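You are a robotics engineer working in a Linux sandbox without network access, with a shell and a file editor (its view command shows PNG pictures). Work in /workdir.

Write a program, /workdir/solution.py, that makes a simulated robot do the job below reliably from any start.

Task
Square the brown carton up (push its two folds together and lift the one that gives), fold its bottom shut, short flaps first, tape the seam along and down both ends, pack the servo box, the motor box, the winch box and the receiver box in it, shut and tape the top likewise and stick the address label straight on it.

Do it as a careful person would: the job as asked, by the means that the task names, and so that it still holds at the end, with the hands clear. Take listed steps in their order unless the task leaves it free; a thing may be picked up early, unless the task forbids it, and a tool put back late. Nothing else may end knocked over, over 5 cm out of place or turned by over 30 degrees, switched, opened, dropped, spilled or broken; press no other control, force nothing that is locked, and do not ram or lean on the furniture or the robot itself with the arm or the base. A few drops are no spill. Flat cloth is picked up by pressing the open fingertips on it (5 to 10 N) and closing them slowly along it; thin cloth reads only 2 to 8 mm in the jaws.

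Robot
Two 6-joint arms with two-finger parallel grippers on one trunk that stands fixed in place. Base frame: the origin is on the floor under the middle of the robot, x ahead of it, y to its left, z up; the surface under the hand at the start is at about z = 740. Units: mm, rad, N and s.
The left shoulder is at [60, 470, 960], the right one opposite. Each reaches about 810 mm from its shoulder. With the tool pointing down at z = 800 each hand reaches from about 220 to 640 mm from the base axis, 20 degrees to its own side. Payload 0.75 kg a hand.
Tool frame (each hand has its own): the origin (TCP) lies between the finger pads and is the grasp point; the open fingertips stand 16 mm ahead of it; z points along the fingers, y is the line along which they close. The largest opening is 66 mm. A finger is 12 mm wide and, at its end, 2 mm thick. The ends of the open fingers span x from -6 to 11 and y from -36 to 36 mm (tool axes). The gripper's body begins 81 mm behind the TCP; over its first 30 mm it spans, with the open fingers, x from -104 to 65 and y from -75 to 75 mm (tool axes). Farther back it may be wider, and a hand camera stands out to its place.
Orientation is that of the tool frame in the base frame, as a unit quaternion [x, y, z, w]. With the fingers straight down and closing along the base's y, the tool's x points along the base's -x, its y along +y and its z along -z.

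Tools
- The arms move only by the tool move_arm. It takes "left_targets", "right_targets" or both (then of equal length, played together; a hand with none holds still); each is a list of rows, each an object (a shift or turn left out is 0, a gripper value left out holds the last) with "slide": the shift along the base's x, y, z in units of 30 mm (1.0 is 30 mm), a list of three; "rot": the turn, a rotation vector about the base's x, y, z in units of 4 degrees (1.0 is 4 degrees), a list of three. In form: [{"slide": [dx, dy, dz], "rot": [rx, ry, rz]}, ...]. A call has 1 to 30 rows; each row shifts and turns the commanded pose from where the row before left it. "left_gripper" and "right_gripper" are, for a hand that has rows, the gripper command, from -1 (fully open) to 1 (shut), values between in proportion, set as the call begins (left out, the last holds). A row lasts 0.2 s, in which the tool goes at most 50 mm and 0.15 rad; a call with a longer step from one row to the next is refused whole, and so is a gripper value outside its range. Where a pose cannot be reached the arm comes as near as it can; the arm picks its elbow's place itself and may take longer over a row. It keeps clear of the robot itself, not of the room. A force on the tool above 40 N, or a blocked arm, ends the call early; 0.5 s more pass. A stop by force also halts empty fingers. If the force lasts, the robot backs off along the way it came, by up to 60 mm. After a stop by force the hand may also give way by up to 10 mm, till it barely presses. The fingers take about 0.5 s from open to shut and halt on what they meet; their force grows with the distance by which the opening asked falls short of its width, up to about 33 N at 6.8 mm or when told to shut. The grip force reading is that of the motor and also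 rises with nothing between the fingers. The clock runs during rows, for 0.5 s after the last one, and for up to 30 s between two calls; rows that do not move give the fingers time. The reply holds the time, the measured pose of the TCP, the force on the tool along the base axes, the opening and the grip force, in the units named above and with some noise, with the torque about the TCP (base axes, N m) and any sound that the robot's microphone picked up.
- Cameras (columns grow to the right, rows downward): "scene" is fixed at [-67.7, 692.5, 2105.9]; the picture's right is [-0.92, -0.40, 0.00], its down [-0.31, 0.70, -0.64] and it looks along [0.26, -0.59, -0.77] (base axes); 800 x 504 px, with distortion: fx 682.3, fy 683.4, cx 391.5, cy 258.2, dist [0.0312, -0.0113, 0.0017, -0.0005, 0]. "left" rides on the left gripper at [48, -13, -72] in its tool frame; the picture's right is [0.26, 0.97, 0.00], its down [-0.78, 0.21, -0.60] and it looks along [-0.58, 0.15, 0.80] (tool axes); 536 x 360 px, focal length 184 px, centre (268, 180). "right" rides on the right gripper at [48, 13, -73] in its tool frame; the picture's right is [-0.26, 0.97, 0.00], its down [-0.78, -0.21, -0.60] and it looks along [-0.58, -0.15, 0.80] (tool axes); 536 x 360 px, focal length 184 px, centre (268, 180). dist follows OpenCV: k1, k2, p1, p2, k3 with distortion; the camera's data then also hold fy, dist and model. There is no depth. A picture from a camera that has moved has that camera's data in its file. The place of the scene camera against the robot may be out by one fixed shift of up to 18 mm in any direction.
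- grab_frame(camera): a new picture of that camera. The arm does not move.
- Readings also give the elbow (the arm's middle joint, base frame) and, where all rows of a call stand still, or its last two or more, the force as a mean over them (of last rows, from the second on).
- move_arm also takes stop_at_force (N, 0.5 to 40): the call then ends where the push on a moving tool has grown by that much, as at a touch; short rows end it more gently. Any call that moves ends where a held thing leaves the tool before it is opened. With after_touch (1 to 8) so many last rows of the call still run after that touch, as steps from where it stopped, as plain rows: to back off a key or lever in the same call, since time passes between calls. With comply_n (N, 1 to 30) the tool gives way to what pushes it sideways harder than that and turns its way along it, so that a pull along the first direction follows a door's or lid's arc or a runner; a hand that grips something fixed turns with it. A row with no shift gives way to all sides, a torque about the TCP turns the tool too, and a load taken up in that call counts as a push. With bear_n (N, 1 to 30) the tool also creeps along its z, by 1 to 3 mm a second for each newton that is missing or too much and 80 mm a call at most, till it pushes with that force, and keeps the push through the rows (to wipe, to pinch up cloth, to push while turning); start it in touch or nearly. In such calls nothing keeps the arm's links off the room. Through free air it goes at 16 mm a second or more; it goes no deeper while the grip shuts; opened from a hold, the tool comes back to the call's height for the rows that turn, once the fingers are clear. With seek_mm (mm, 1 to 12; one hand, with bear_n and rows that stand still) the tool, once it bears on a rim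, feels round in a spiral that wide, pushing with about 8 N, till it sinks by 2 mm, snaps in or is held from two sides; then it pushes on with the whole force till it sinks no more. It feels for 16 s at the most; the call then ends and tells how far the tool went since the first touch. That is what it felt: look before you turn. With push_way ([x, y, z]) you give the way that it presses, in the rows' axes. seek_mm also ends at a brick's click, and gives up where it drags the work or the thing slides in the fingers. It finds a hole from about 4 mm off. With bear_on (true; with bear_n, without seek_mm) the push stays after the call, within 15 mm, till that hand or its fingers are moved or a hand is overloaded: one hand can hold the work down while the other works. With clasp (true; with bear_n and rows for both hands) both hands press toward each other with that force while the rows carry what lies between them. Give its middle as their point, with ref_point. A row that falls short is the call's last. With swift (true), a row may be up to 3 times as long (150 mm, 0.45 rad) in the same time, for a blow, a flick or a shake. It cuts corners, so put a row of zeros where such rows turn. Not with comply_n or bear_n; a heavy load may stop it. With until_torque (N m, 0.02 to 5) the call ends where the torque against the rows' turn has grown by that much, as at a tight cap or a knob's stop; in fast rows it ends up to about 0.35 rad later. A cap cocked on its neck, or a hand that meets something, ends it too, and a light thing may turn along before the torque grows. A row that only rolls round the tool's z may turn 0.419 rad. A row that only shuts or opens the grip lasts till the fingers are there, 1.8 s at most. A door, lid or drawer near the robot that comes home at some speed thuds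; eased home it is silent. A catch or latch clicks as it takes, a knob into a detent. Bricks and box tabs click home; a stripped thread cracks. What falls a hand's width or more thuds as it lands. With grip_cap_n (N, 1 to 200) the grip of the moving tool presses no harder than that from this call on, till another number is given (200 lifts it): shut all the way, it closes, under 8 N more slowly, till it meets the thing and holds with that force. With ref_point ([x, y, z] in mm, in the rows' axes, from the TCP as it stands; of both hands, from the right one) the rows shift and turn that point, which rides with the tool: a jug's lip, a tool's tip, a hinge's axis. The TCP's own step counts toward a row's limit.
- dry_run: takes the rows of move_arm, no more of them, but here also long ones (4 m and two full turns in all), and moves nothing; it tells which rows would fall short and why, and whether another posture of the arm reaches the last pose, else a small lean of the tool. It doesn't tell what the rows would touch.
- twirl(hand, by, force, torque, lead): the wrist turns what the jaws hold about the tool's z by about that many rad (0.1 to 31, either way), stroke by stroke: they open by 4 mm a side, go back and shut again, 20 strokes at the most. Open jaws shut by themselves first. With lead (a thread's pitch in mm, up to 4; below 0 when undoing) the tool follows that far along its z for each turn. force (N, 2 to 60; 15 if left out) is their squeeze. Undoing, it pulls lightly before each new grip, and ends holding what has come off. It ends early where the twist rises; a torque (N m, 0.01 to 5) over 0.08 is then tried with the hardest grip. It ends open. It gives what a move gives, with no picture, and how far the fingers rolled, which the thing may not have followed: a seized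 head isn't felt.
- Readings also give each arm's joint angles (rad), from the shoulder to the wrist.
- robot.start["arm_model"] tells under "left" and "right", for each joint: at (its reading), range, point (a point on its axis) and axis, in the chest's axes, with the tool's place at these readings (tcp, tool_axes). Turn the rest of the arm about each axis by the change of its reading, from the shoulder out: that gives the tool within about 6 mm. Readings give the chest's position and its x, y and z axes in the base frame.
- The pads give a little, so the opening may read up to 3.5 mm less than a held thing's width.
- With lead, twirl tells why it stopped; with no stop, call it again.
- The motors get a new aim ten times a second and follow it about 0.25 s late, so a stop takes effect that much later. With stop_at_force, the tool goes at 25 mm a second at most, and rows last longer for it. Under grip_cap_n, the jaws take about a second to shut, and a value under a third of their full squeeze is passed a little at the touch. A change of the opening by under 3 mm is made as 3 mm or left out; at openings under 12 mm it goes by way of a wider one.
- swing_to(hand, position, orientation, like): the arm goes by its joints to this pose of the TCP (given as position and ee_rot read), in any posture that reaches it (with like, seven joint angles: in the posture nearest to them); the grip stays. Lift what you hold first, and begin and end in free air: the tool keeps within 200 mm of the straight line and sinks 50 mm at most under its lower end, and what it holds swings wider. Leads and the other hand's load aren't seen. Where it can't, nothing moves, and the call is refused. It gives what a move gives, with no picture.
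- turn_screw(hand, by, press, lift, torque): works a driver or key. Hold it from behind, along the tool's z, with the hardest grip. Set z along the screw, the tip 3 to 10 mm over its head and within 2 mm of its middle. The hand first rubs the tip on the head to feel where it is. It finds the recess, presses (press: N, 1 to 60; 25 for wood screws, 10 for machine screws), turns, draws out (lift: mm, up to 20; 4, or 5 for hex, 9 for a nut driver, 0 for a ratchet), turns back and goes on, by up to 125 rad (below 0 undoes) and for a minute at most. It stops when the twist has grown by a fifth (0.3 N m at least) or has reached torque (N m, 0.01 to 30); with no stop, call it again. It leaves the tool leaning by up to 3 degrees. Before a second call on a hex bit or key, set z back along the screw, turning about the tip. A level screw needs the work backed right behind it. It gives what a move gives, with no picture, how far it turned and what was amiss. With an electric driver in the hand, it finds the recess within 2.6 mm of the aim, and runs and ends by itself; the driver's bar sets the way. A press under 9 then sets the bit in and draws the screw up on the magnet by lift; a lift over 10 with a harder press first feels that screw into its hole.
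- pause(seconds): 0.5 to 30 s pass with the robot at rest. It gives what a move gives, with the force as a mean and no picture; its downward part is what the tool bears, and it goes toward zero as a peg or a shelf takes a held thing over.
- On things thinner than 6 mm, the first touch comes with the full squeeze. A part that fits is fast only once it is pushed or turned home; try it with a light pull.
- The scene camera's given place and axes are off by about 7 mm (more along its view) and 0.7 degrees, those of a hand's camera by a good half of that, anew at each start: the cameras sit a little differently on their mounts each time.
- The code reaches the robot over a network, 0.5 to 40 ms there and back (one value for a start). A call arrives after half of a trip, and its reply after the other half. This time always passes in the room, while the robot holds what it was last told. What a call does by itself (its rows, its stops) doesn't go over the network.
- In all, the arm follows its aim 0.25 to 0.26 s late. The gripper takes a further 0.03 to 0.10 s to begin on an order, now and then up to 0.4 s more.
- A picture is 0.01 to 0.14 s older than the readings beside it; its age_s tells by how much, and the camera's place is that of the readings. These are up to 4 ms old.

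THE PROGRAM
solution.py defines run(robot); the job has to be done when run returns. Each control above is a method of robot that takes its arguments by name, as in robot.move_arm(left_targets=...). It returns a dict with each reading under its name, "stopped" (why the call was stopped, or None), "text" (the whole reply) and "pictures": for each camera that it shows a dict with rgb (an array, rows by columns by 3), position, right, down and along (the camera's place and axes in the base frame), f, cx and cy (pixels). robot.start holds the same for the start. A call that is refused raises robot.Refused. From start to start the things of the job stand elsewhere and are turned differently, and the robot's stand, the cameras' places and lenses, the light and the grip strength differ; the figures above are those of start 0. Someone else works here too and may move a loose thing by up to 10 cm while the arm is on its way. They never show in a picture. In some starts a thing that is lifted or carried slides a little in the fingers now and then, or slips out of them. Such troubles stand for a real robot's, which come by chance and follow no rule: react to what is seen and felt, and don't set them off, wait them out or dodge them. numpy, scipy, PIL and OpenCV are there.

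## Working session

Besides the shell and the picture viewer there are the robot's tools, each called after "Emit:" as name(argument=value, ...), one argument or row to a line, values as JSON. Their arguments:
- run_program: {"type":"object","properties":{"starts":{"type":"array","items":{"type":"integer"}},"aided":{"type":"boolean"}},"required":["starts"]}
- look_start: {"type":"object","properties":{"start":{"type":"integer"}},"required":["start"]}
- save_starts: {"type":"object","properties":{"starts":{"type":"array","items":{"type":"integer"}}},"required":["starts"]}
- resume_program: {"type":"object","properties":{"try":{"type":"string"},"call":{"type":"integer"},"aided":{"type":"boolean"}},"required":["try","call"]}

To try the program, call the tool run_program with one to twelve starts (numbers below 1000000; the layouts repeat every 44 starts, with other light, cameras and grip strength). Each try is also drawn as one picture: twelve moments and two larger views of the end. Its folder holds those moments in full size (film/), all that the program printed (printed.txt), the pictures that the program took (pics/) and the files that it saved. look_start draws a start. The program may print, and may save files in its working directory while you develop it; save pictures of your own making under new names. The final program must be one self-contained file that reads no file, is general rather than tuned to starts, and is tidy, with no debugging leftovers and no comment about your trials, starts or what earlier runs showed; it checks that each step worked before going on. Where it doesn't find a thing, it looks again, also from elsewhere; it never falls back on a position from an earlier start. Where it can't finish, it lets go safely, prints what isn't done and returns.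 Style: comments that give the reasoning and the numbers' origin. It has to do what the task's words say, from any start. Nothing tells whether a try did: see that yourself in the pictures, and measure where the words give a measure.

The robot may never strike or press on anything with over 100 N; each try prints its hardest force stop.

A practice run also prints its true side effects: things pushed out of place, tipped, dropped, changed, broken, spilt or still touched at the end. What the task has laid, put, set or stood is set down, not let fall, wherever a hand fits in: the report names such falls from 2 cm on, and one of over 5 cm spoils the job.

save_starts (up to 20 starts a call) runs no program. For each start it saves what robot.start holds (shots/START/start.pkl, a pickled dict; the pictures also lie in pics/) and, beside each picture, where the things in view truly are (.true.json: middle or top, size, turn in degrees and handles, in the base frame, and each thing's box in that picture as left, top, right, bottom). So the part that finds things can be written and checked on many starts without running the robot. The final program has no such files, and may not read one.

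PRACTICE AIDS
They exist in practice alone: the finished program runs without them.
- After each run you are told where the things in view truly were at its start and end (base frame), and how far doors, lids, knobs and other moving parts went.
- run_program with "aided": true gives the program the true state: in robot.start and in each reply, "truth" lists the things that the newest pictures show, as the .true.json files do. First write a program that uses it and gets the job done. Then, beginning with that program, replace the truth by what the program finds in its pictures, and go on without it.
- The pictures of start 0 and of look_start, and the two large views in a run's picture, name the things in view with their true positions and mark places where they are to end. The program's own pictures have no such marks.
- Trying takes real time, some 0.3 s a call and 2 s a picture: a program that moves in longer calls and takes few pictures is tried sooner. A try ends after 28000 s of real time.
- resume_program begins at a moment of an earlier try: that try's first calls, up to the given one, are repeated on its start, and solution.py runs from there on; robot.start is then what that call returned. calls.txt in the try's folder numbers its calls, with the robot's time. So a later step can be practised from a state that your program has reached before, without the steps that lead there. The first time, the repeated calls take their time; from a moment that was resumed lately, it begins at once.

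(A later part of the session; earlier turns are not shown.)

View /workdir/v/a.png

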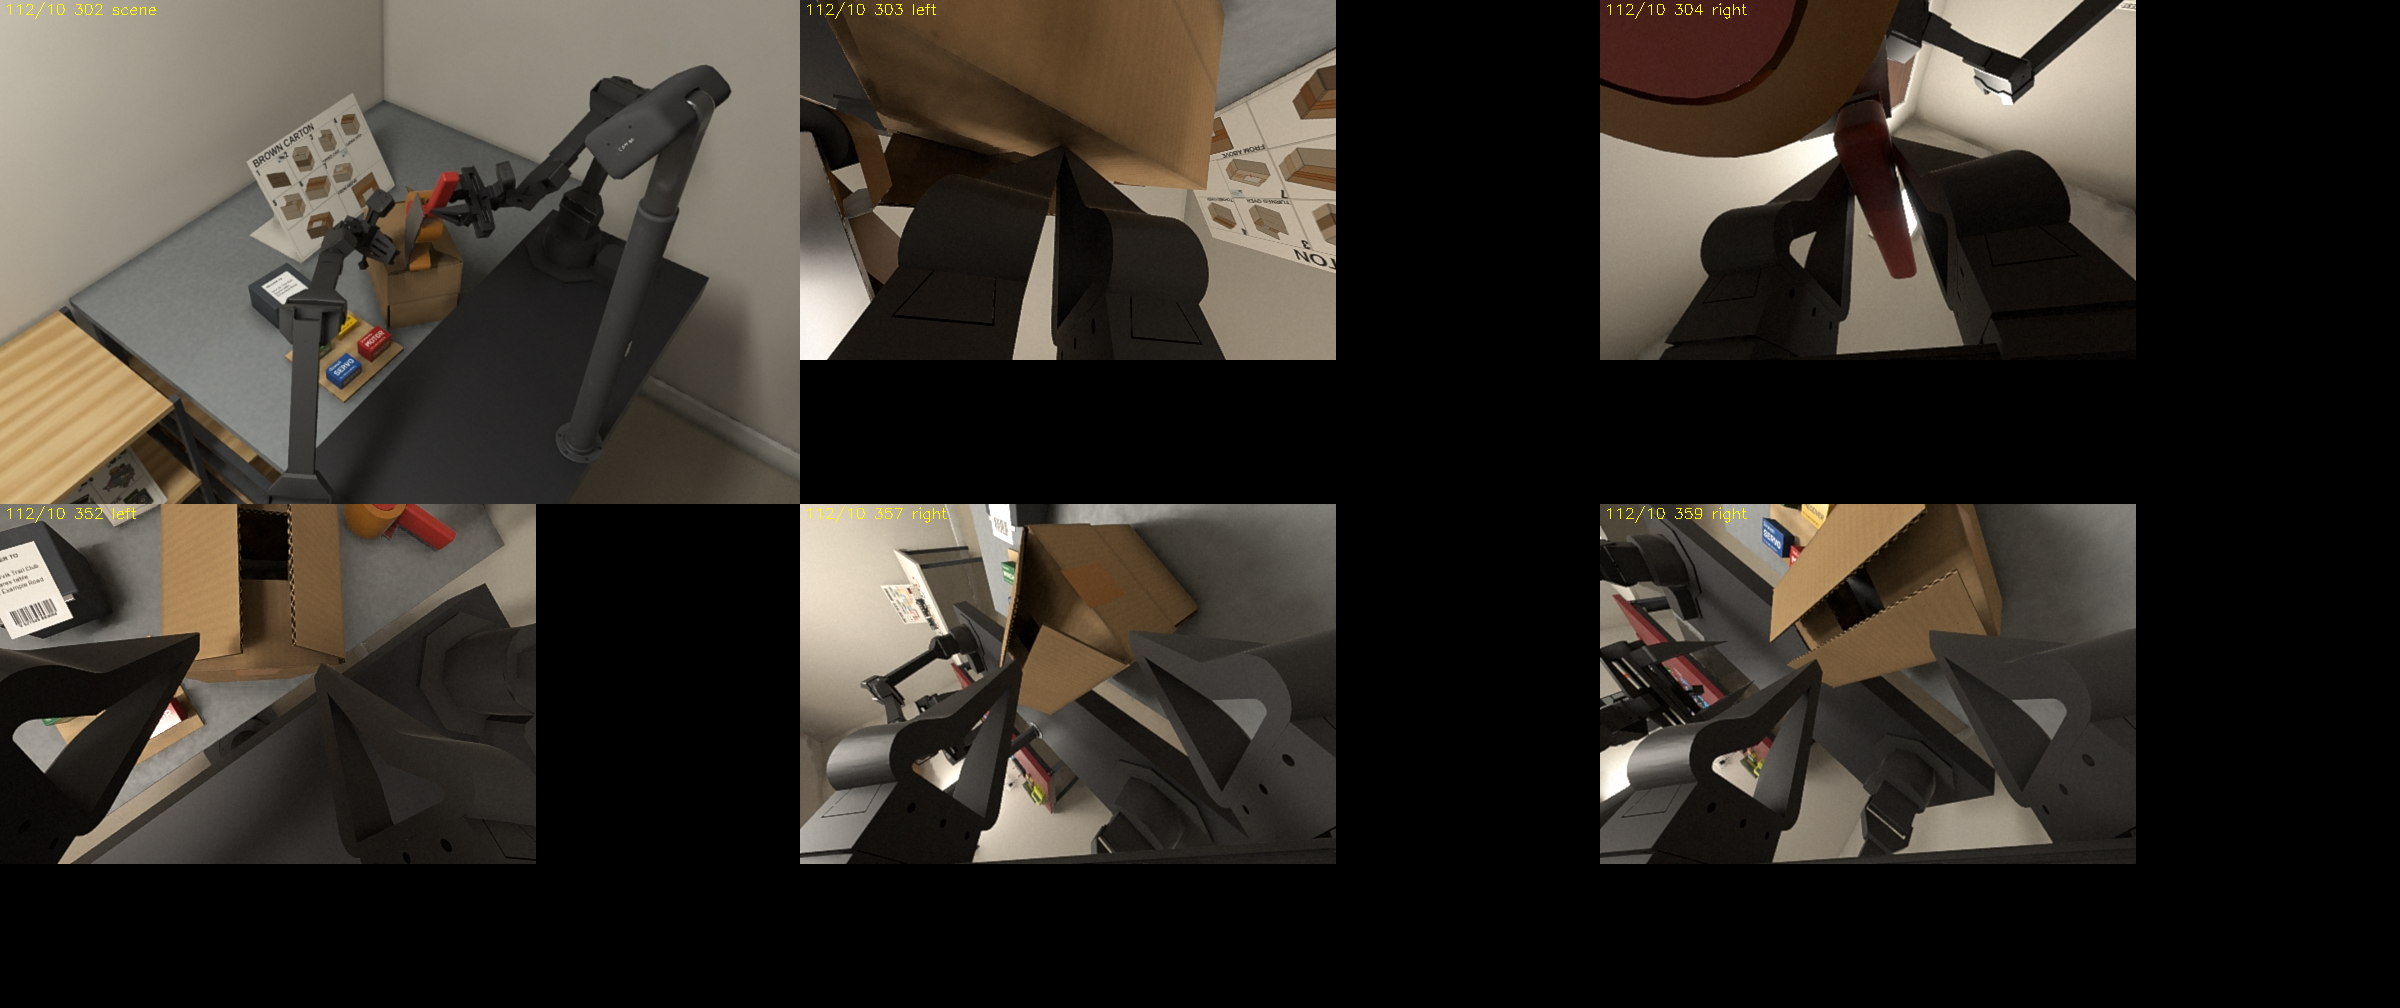

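```bash
cd /workdir; ls; wc -l src/*
```

```text
am.pkl
am.py
am2.pkl
am2.py
am3.py
build.sh
cl.py
dev.sh
ed.py
g1.py
g2.py
g3.py
lay.py
lg.py
m5.py
m7.py
mk.sh
mock.py
mont.py
offs.pkl
old
pics
poses.pkl
runs
short.sh
shots
solution.py
src
start0
survey.pkl
t1.py
t10.py
t11.py
t12.py
t13.py
t14.py
t15.py
t16.py
t17.py
t18.py
t19.py
t2.py
t20.py
t21.py
t22.py
t23.py
t24.py
t25.py
t26.py
t27.py
t28.py
t29.py
t3.py
t30.py
t31.py
t32.py
t33.py
t34.py
t35.py
t36.py
t4.py
t5.py
t6.py
t7.py
t8.py
t9.py
v
vw.py
wr.sh
zoom.py
      0 src/__pycache__
     42 src/dv.py
      6 src/head.txt
    179 src/lib.py
    190 src/p1_geom.py
    221 src/p2_arm.py
    138 src/p3_room.py
    201 src/p4_plan.py
    338 src/p5_eye.py
    196 src/p6_things.py
    297 src/p7_know.py
    986 src/p8_steps.py
    154 src/p9_run.py
     19 src/vis0.py
   2967 total
```

```bash
cd /workdir; sed -n 1,420p src/p8_steps.py
```

```text
# ---------------------------------------------------------------- places for the work

TURNING_YAW = 10 * RAD       # its ends then point at the two hands
WORK_YAW = 52 * RAD          # the left hand can then hold the carton while the gun goes down either end
PACKING_YAW = 85 * RAD


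def work_place(job):
    """Where the carton is shut: as near to the left arm as board and feeder allow.

    It keeps about as far from the table's edge as the board does, 30 mm from the robot's stand, and
    with its flaps within the right arm's reach. The hand must fit beside the gun.
    """
    room, (x, y, _) = Blocks(job.room(without=GOODS)), job.home['board'].p
    x = np.clip(x + 5, 352, 425)
    for y in np.arange(min(y - 200, max(-140, job.home['tape gun'].p[1] + 270)), -400, -5):
        K = Carton.standing((x, y), WORK_YAW, 'bottom').rim
        outline = [(*K([u * 124, v * 87, 0])[:2], z, 0) for u in (-1, 0, 1) for v in (-1, 0, 1) for z in (TABLE + 5, TABLE + 70)]
        if room.clearance(np.array(outline)) > 22:
            return vec(x, y)
    raise Trouble('there is no free place for the carton')


def tipping_place(job):
    """Unsquared, the carton is 300 mm long."""
    x, y = work_place(job)
    return vec(x, min(y, job.places['board'].p[1] - 290))


def turning_place(job):
    """With its ends toward the two arms, the carton keeps 40 mm from the board and leaves the hand room by the gun."""
    return vec(min(job.home['board'].p[0] + 40, 455), min(job.places['board'].p[1] - 272, max(-115, job.places['tape gun'].p[1] + 300)))


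def packing_place(job):
    """Side on and well to the right of the board, so that a box can be put down between the two."""
    return vec(min(job.home['board'].p[0] + 5, 430), max(job.places['tape gun'].p[1] + 205, min(job.places['board'].p[1] - 420, -255)))


# ---------------------------------------------------------------- squaring the carton up

def under_fold(angle, lead, below):
    """A finger's place (y, z) under the right fold, which turns about the front wall's edge."""
    return -LONG / 2 + lead - WIDE * np.cos(angle * RAD), WIDE * np.sin(angle * RAD) - below


def stand_at_folds(job, plans, places, enough):
    """Brings a hand over each fold, at the best of these places along them, and lets the left one down.

    Its fingertips stand on the table, or the carton would slip under them.
    """
    both = max(possible(plans, places), key=lambda both: min(enough, both[0].room, both[1].room))
    stop, path = job.confirm('carton', *map(job.enter, both))
    job.body.go(job.left, stop[1], step=10, within=2)
    return job.touch(job.left), path


@patient
def crack_carton(job, force, skew):
    """Pushes the flat carton's folds together and lifts the right one till the walls have given.

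    The push opens it only by the 3 mm that its line lies above the lower creases. So the fingers
    stand upright, where they meet both layers, and rock through that. The right ones lean along
    the fold, so that one corner of them leads.
    """
    body, left, right = job.body, job.left, job.right
    C = job.carton.pose
    way = C.R[:, 1]
    body.hands({left: 0, right: 0})
    # Angle of the walls, lean of the tool and push in N.
    steps = ((1.2, -2, force), (7, 6, force), (16, 8, 0.6 * force), (29, 8, 6), (42, 8, 2), (55, 8, 2))
    ajar = job.carton.shear / RAD - 2
    risen = Carton(C, 52 * RAD).blocks()

    def plans(x):
        stops = [[placed(TIP, R, C([x, y, z])) for y, z in ((136, 35), (135, 5), (124, 5))]
                 for R in leans((-60, -75, -90), (12, 18, 24), (0, 150, 180, 210), C.R)]
        pushes = [[placed(TIP, C.R @ rx((across + skew) * RAD) @ ry(along * RAD) @ DOWN @ rz(roll),
                          C([np.clip(x, -34, 34), y, z]))
                   for across, (y, z) in [(-2, (-306, 30)), (-2, (-305, 5))]
                   + [(across, under_fold(max(a, ajar), 4, 1.5 + a / 6)) for a, across, _ in steps]]
                  for along in (-15, 15) for roll in (0, np.pi)]
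        return job.plan(left, stops, job.room() + risen), job.plan(right, pushes)

    stop, path = stand_at_folds(job, plans, (-34, 0, -64, 34), 8)
    # Landed on the fold, the left fingers would hold it shut. So they come from the side, and push the carton
    # on till it is 45 mm from the board.
    spare = Blocks([job.block('board')]).clearance(np.array([[*stop(TIP), 0]])) + C.local(stop(TIP))[1] - 124
    body.push(left, [stop.shifted(way * (128 - np.clip(45 - spare, 5, 30) - C.local(stop(TIP))[1]))], step=2.5,
              bear_n=3, push_way=[0, 0, -1])
    stop = job.touch(left)
    slid = Pose(way * min(0, C.local(stop(TIP))[1] - 128))
    job.carton = job.carton.moved(slid)
    path, = job.confirm('carton', Plan(right, [slid @ pose for pose in path], None, 0))
    body.go(right, *path[:2], step=10, within=2)
    lift = Z * (job.touch(right).p[2] - path[1].p[2] + 5)
    pushes = [right.braced(pose.shifted(lift), way * s[2]) for pose, s in zip(path[2:], steps)]
    # The left arm is not led, and soon left alone: stretched out, it would read its own friction as a force of 25 N.
    body.move({left: [left.braced(stop, -way * s[2], standing=True) for s in steps[:3]], right: pushes[:3]},
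              press=body.arms, unled=[left], step=4)
    body.move({right: pushes[3:]}, press=[right], step=5)
    body.go(right, *[pose.shifted(-way * 4) for pose in path[6:3:-1]], path[1].shifted(Z * 25), path[0].shifted(Z * 40), step=10)
    retreat(body, left, way * 14 + Z * 4, -90 * stop.R[:, 2])
    job.carton = job.carton.sheared(12 * RAD)


@patient
def open_carton(job):
    """Lifts the right fold of the cracked carton up and over, well past square."""
    body, left, right = job.body, job.left, job.right
    C, shear = job.carton.pose, job.carton.shear / RAD
    body.hands({left: 0, right: OPEN})
    first = under_fold(shear, -16, min(10, 3 * shear - 4))
    rise = [under_fold(a, 14, min(14, a)) for a in np.linspace(shear, 70, 7)]
    # Creases spring back to 0.4 of their largest fold. On the way over, the carton is slid to the
    # right, to keep its left wall off the goods.
    over = [under_fold(a, slid - CARD / np.sin(a * RAD) + 18 / np.tan(a * RAD), below)
            for a, slid, below in ((90, 11, 14), (98, 8, 15), (108, 5, 16), (134, -35, 10),
                                   (120, -35, 18), (105, -35, 16), (92, -35, 12), (90, -36, 2))]
    risen = Carton(C, 88 * RAD).blocks()

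    def plans(x):
        stops = [[placed(TIP, R, C([x, y, z])) for y, z in ((134, 35), (130, 7))]
                 for R in leans((-75, -90, -105), (30, 35, 42), (30, 120, 150, 180, 210), C.R)]
        pushes = [[placed(TIP - Y * OPEN / 2 * np.sign(R[1, 1]), R, C([np.clip(x, -34, 34), y, z]))
                   for y, z in [np.add(first, (-3, 35)), first] + rise + over]
                  for R in (C.R @ rx(20 * RAD) @ ry(along * RAD) @ DOWN @ rz(roll)
                            for along in (0, -15, 15, -28) for roll in (0, np.pi))]
        return job.plan(left, stops, job.room() + risen), job.plan(right, pushes)

    stop, path = stand_at_folds(job, plans, (-34, 0, 34, -64, 64, -74), 10)
    body.go(right, path[1], step=10, within=2)
    body.push(right, path[2:10], step=6)
    # The other finger now presses on top, so that the table's friction can take the left hand's place.
    job.touch(right)
    job.bear(right, 16)
    retreat(body, left, -50 * stop.R[:, 2], C.R @ vec(0, 120, 130))
    body.push(right, path[10:12], step=7, bear_n=10, push_way=[0, 0, -1])
    body.push(right, path[12:13], step=7)
    body.push(right, path[13:15], step=7)
    body.push(right, path[15:], step=3)
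    job.lift_off(right, C.R @ vec(0, -14, -20))
    retreat(body, right, Z * 60)
    job.carton = job.carton.sheared(77 * RAD).moved(Pose(-52 * C.R[:, 1]))


def tumbled(carton, edge, away, place, yaw, steps):
    """The carton as it tips `away` over an edge on the table, while it is dragged to a place and yaw.

    A step is the angle that it has tipped by, the part of the drag that is done, and the edge's height.
    """
    def moved(shift, angle, part, lift=0):
        R = rz(part * carton.swing_to(yaw)) @ turn(np.cross(Z, away) * angle * RAD)
        return carton.moved(placed(edge, R, edge + part * shift + Z * lift))

    shift = np.r_[place - moved(0, 90, 1).middle[:2], 0]
    return [moved(shift, *step) for step in steps]


def pinch_flaps(job, *arms):
    """A flap between the shut jaws reads 2 mm."""
    job.body.hands({arm: 0 for arm in arms})
    if min(arm.width for arm in arms) < 1:
        raise Trouble('a flap is not in the jaws')


def leave_flaps(job, *arms):
    job.body.hands({arm: 50 for arm in arms})
    for arm in arms:
        retreat(job.body, arm, -70 * arm.pose.R[:, 2])


@patient
def tip_up(job, end, place, yaw):
    """Takes the lying carton by the upper flap of that end, and stands it on the other end."""
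    body, right = job.body, job.right
    carton = job.carton
    away = carton.pose.R[:, 0] * (1 if end == 'bottom' else -1)
    low = Pose(vec(*carton.middle[:2], TABLE), frame(Z, x=away))
    edge = low([HIGH / 2 + (FLAP if end == 'bottom' else CARD), 0, 0])
    # The flap is taken in line with the carton's weight. It is bent up, as the hand cannot lie level.
    crease = low @ Pose((-HIGH / 2, 0, WIDE * np.sin(carton.shear) + CARD / 2))

    def plans(yaw):
        # At about 55 degrees the edge is right under the hand and would jam if it dragged, so there it is lifted.
        way = tumbled(carton, edge, low.R[:, 0], place, yaw,
                      ((25, 0.05), (38, 0.3, 6), (50, 0.75, 14), (55, 1, 14), (58, 1, 2), (70, 1, 1), (80, 1), (90, 1)))
        paths = []
        for R in leans((0, 15, 30, 45, -15, -30), [90], (90, 270)):
            grip = Pose((-60, 0, 0), R)
            first = crease @ Pose(R=ry(27 * RAD)) @ grip
            paths.append([(first @ Pose((0, 0, -50))).shifted(-Z * 14), first.shifted(-Z * 14), first]
                         + [step.pose @ carton.pose.inv() @ crease @ grip for step in way])
        return job.plan(right, paths), way[-1].yaw

    body.hands({right: 60})
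    # Where the wrist cannot follow all of the turn, the rest is made up later.
    plan, yaw = max(possible(plans, yaw + vec(0, -8, 8, -25, 25) * RAD), key=lambda found: min(found[0].room, 3))
    path, = job.confirm('carton', job.enter(plan))
    body.go(right, path[1], step=10, within=2)
    body.go(right, path[2], step=4, grips={right: 0}, rest=2)
    pinch_flaps(job, right)
    job.carton = Carton.standing(place, yaw, end, job.carton.shear, carton.folds)
    body.carry(right, path[3:], within=None, step=12)
    leave_flaps(job, right)


def sliding(carton, place, yaw, shear):
    """The standing carton on its way to a place, yaw and shear."""
    middle, shift = carton.middle, np.r_[place - carton.middle[:2], 0]
    return [carton.sheared(carton.shear + t * (shear - carton.shear))
            .moved(placed(middle, rz(t * carton.swing_to(yaw)), middle + t * shift)) for t in (0, 0.33, 0.67, 1)]


def flap_paths(way, flap, spot, skews, bends=(0,)):
    """A hand's ways on to a spot of an upright flap, which it may bend outward, and on with the cartons of `way`."""
    paths = []
    for bent, skew, face in product(bends, skews, (Z, -Z)):
        grip = Pose((*spot, 0), frame(rz(skew * RAD) @ -X, y=face))
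        poses = [carton.folded({flap: -bent * RAD} if bent else {}).plate(flap) @ grip for carton in way]
        over = Pose(way[0].plate(flap)(grip.p), poses[0].R)
        paths.append([over @ Pose((0, 0, spot[0] - FLAP - 32)), over] + poses)
    return paths


@patient
def draw_square(job, place, yaw):
    """Each hand pinches a short flap toward a blunt corner; they draw the carton to its place, and a little past square.

    The right hand then bends its flap in and keeps hold of it.
    """
    body, way = job.body, sliding(job.carton, place, yaw, 95 * RAD)
    near, far = job.carton.upper_flaps[:2]
    way += [way[-1].folded({far: a * RAD}) for a in (20, 40)]
    body.hands({job.left: OPEN, job.right: 50})
    # The right hand passes between the long flaps only with its camera on the near side. The left cannot reach that far upright.
    right, left = job.confirm('carton', job.reach(job.right, flap_paths(way, far, (68, -30), (10, 4))[::2]),
                              job.reach(job.left, flap_paths(way[:4], near, (48, -46), (0, -12, 12), (22, 33, 44))))
    body.go(job.right, right[1], step=12, within=2.5)
    body.go(job.left, left[1], step=12, within=3)
    body.move({job.left: left[2:3], job.right: right[2:3]}, step=7, grips=dict.fromkeys(body.arms, 0), rest=2)
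    pinch_flaps(job, *body.arms)
    job.carton = way[3]
    body.move({job.left: left[3:], job.right: right[3:6]}, step=6)
    body.move({job.left: left[-1:], job.right: right[5:]}, step=7)
    # The left flap keeps half of the bend that it was taken with.
    job.carton = way[-1].folded({near: np.arcsin(job.carton.plate(near).R[:, 2] @ left[-1].R[:, 2]) / -2})
    leave_flaps(job, job.left)
    return right[-2]


@patient
def crease_short(job):
    """The left hand pushes its short flap right in, in line with the right hand's hold.

    The push would let the walls swing back, so the fingertips also rub the flap the other way.
    """
    K, flap = job.carton.rim, job.carton.upper_flaps[0]
    job.body.hands({job.left: 0})
    push, = job.confirm('carton', short_push(job, K.local(job.right.pose.p)[1], 24))
    job.body.push(job.left, push[1:], step=7)
    leave_short(job)
    job.carton = job.carton.folded({flap: 35 * RAD})


def square_up(job, place, yaw):
    """The carton would spring back at the next touch. Short flaps that lean in between the long ones keep it square."""
    eased = draw_square(job, place, yaw)
    job.find('carton', [job.left])
    crease_short(job)
    job.body.go(job.right, eased, step=7)
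    leave_flaps(job, job.right)
    job.carton = job.carton.folded({job.carton.upper_flaps[1]: 25 * RAD})


@patient
def shift_carton(job, place, yaw):
    """Slides the open, standing carton to a place, by a flap."""
    carton, right = job.carton, job.right
    # The flap has about 3 degrees of play in the jaws.
    way = sliding(carton, place, yaw + np.clip(carton.swing_to(yaw), -3 * RAD, 3 * RAD), carton.shear)
    job.body.hands({right: 44})
    path, = job.confirm('carton', job.reach(right, [path for flap in carton.upper_flaps if carton.fold(flap) < 35
                                                    for path in flap_paths(way, flap, (60, 0), (0, -20, 20, -40, 40))]))
    job.body.go(right, path[1], step=12, within=2)
    pinch_flaps(job, right)
    job.carton = way[-1]
    job.body.carry(right, path[3:], step=12)
    leave_flaps(job, right)


# ---------------------------------------------------------------- folding an end shut

def on_short(side, angle, reach, along, off=3.0):
    """A point `off` outside a short flap that is folded by `angle`, in the rim's frame."""
    c, s = np.cos(angle * RAD), np.sin(angle * RAD)
    return vec(side * (LONG / 2 - reach * s + off * c), along, -CARD + reach * c + off * s)


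def on_long(side, angle, reach, along, off=3.0):
    c, s = np.cos(angle * RAD), np.sin(angle * RAD)
    return vec(along, side * (WIDE / 2 - reach * s + off * c), reach * c + off * s)


def folding(job, flap):
    """A flap's angles, from where it is to right in."""
    return np.linspace(min(job.carton.fold(flap), 60), 91, 7)


def short_push(job, line, drift=0):
    """Brings the left hand before the short flap on its side, to push it in along a line of the rim's frame."""
    K, shorts = job.carton.rim, job.carton.upper_flaps[:2]
    angles = folding(job, shorts[0])
    points = [on_short(-1, angles[0], 64, line, 45)] + [on_short(-1, a, 64 - a / 7, line + drift * min(1, k / 4))
                                                        for k, a in enumerate(angles)]
    return job.reach(job.left, [[placed(TIP, R, K(point)) for point in points]
                                for R in leans((0, -12, -25), (45, 55, 65, 72), (0, 90, 180, 270), K.R)],
                     job.room() + job.carton.blocks(shorts))


def leave_short(job):
    K = job.carton.rim
    retreat(job.body, job.left, K.R @ vec(-15, 0, 20), K.R @ vec(-90, 0, 40), step=14)


@patient
def fold_shorts(job):
    """Pushes the short flaps against each other, and leaves the right jaws as a wedge between their edges.

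    Every flap springs back when let go, and the carton slides at a touch. So each push has a
    counter-push, and each flap is held till the next one lies on it.
    """
    body, left, right = job.body, job.left, job.right
    shorts = job.carton.upper_flaps[:2]
    angles = folding(job, shorts[1])
    body.hands({left: 0, right: OPEN})
    line = -9      # as far from the first long flap as the hand's camera allows

    def pose(point, finger=0, tilt=0):
        K = job.carton.rim
        return placed(TIP - Y * finger, K.R @ rx(tilt * RAD) @ frame(-Z, x=-Y), K(point))

    paths = [[pose(on_short(1, a, reach, line, off), 34, tilt * max(0, 1 - a / 60))
              for a, reach, off in [(angles[0], 110, 30), (angles[0], 68, 30)] + [(a, 68 + a / 15, 3) for a in angles]]
             for tilt in (0, 15, 25)]
    wedge, push = job.confirm('carton', job.reach(right, paths), short_push(job, line))
    body.go(right, wedge[1], step=12, within=2)
    body.move({left: push[1:], right: wedge[2:]}, step=7)
    job.carton = job.carton.folded({flap: np.pi / 2 for flap in shorts})
    # The weaker flap has given first, and the carton has slid that way.
    match = job.track('carton', job.glance('carton'))
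    x, _, z = job.carton.rim.local(left.pose(TIP))
    if match.refuted or not -100 < x < -40 or z > 16:
        raise Trouble('the carton has slid from under the fingers')
    body.go(right, *[pose((x, line, z)) for x, z in ((2, -6), (0, -15), (0, -23))], step=5)
    leave_short(job)


@patient
def fold_first_long(job):
    """A push would only slide the carton, so the left hand takes the flap by its end, turns it in and keeps hold."""
    body, left, right = job.body, job.left, job.right
    flap = job.carton.upper_flaps[2]
    way = sliding(job.carton, work_place(job), WORK_YAW, job.carton.shear)

    def plans(most):
        steps = [carton.rim @ Pose((0, WIDE / 2, 0), rx(max(a, carton.fold(flap)) * RAD))
                 for carton, a in zip(way[:1] * 2 + way + way[-1:], (-30, 19, *np.linspace(38, most, 4), 0.56 * most))]
        grips = [Pose((8 - LONG / 2, 0, 68), ry(slant * RAD) @ frame(X, y=face)) for slant in (0, 12, 24, 36) for face in (Y, -Y)]
        return job.plan(left, [[steps[0] @ grip @ Pose((0, 0, -48))] + [step @ grip for step in steps] for grip in grips]), most

    # From 38 degrees on it holds the short flaps, and the carton is drawn back to its place. At 68 the lower
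    # finger meets them; next to the stand the hand cannot go that far.
    body.hands({left: 36})
    plan, most = max(possible(plans, (68, 58, 50, 44)), key=lambda found: min(found[0].room, 2))
    path, = job.confirm('carton', job.enter(plan))
    body.go(left, path[1], step=8, within=2)
    pinch_flaps(job, left)
    body.push(left, path[2:4], step=7)
    if right.pose.p[2] < job.carton.rim.p[2] + 20:
        body.go(right, right.pose.shifted(Z * 140), step=15, grips={right: 56})
    body.push(left, path[4:-1], step=7)
    job.carton = way[-1].folded({flap: (most - 3) * RAD})
    return path[-1]


@patient
def fold_second_long(job):
    """The upper right finger folds the last flap and stays on it; the lower one backs the wall."""
    body, right = job.body, job.right
    K, flap = job.carton.rim, job.carton.upper_flaps[3]
    angles, paths = folding(job, flap), []
    for R in leans((90, 105, 120), (35, 45), (90, 270), K.R):
        across = R[:, 1] * np.sign(R[2, 1]) * OPEN
        last = across @ K.R[:, 1] - CARD
        # The lower finger passes the crease 12 mm off, or it would land on it, and only then comes in to the wall.
        reaches = np.interp(angles, (0, 45, 75, 91), (70, last + 4, last - 9, last))
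        points = [on_long(-1, angles[0], reaches[0] - 4, -45, 35)] + [on_long(-1, a, r, -45) for a, r in zip(angles, reaches)]
        paths.append([placed(TIP, R, K(point) - across / 2) for point in points])
    body.hands({right: OPEN})
    path, = job.confirm('carton', job.reach(right, paths, job.room() + job.carton.blocks([flap])))
    body.push(right, path[1:5], step=7)
    body.push(right, path[5:], step=7)
    job.bear(right, 14)
    job.carton = job.carton.folded({flap: np.pi / 2})


@patient
def hold_seam(job):
    """One left finger folds the first long flap right down; the other lands on the second one."""
    body, left, right = job.body, job.left, job.right
    K, flap = job.carton.rim, job.carton.upper_flaps[2]
    angles, paths = folding(job, flap), []
    for R in leans((0, -12, -24), (35, 45, 55, 65), (0, 180), K.R):
        across = R[:, 1] * np.sign(R[:, 1] @ K.R[:, 1]) * 62
        x = -97 + across @ K.R[:, 0]
        points = [on_long(1, angles[0], 66, x, 24)] + [on_long(1, a, np.interp(a, (30, 91), (68, 56)), x, 5) for a in angles]
        paths.append([placed(TIP, R, K(point) - across / 2) for point in points])
    body.hands({left: 60})
```

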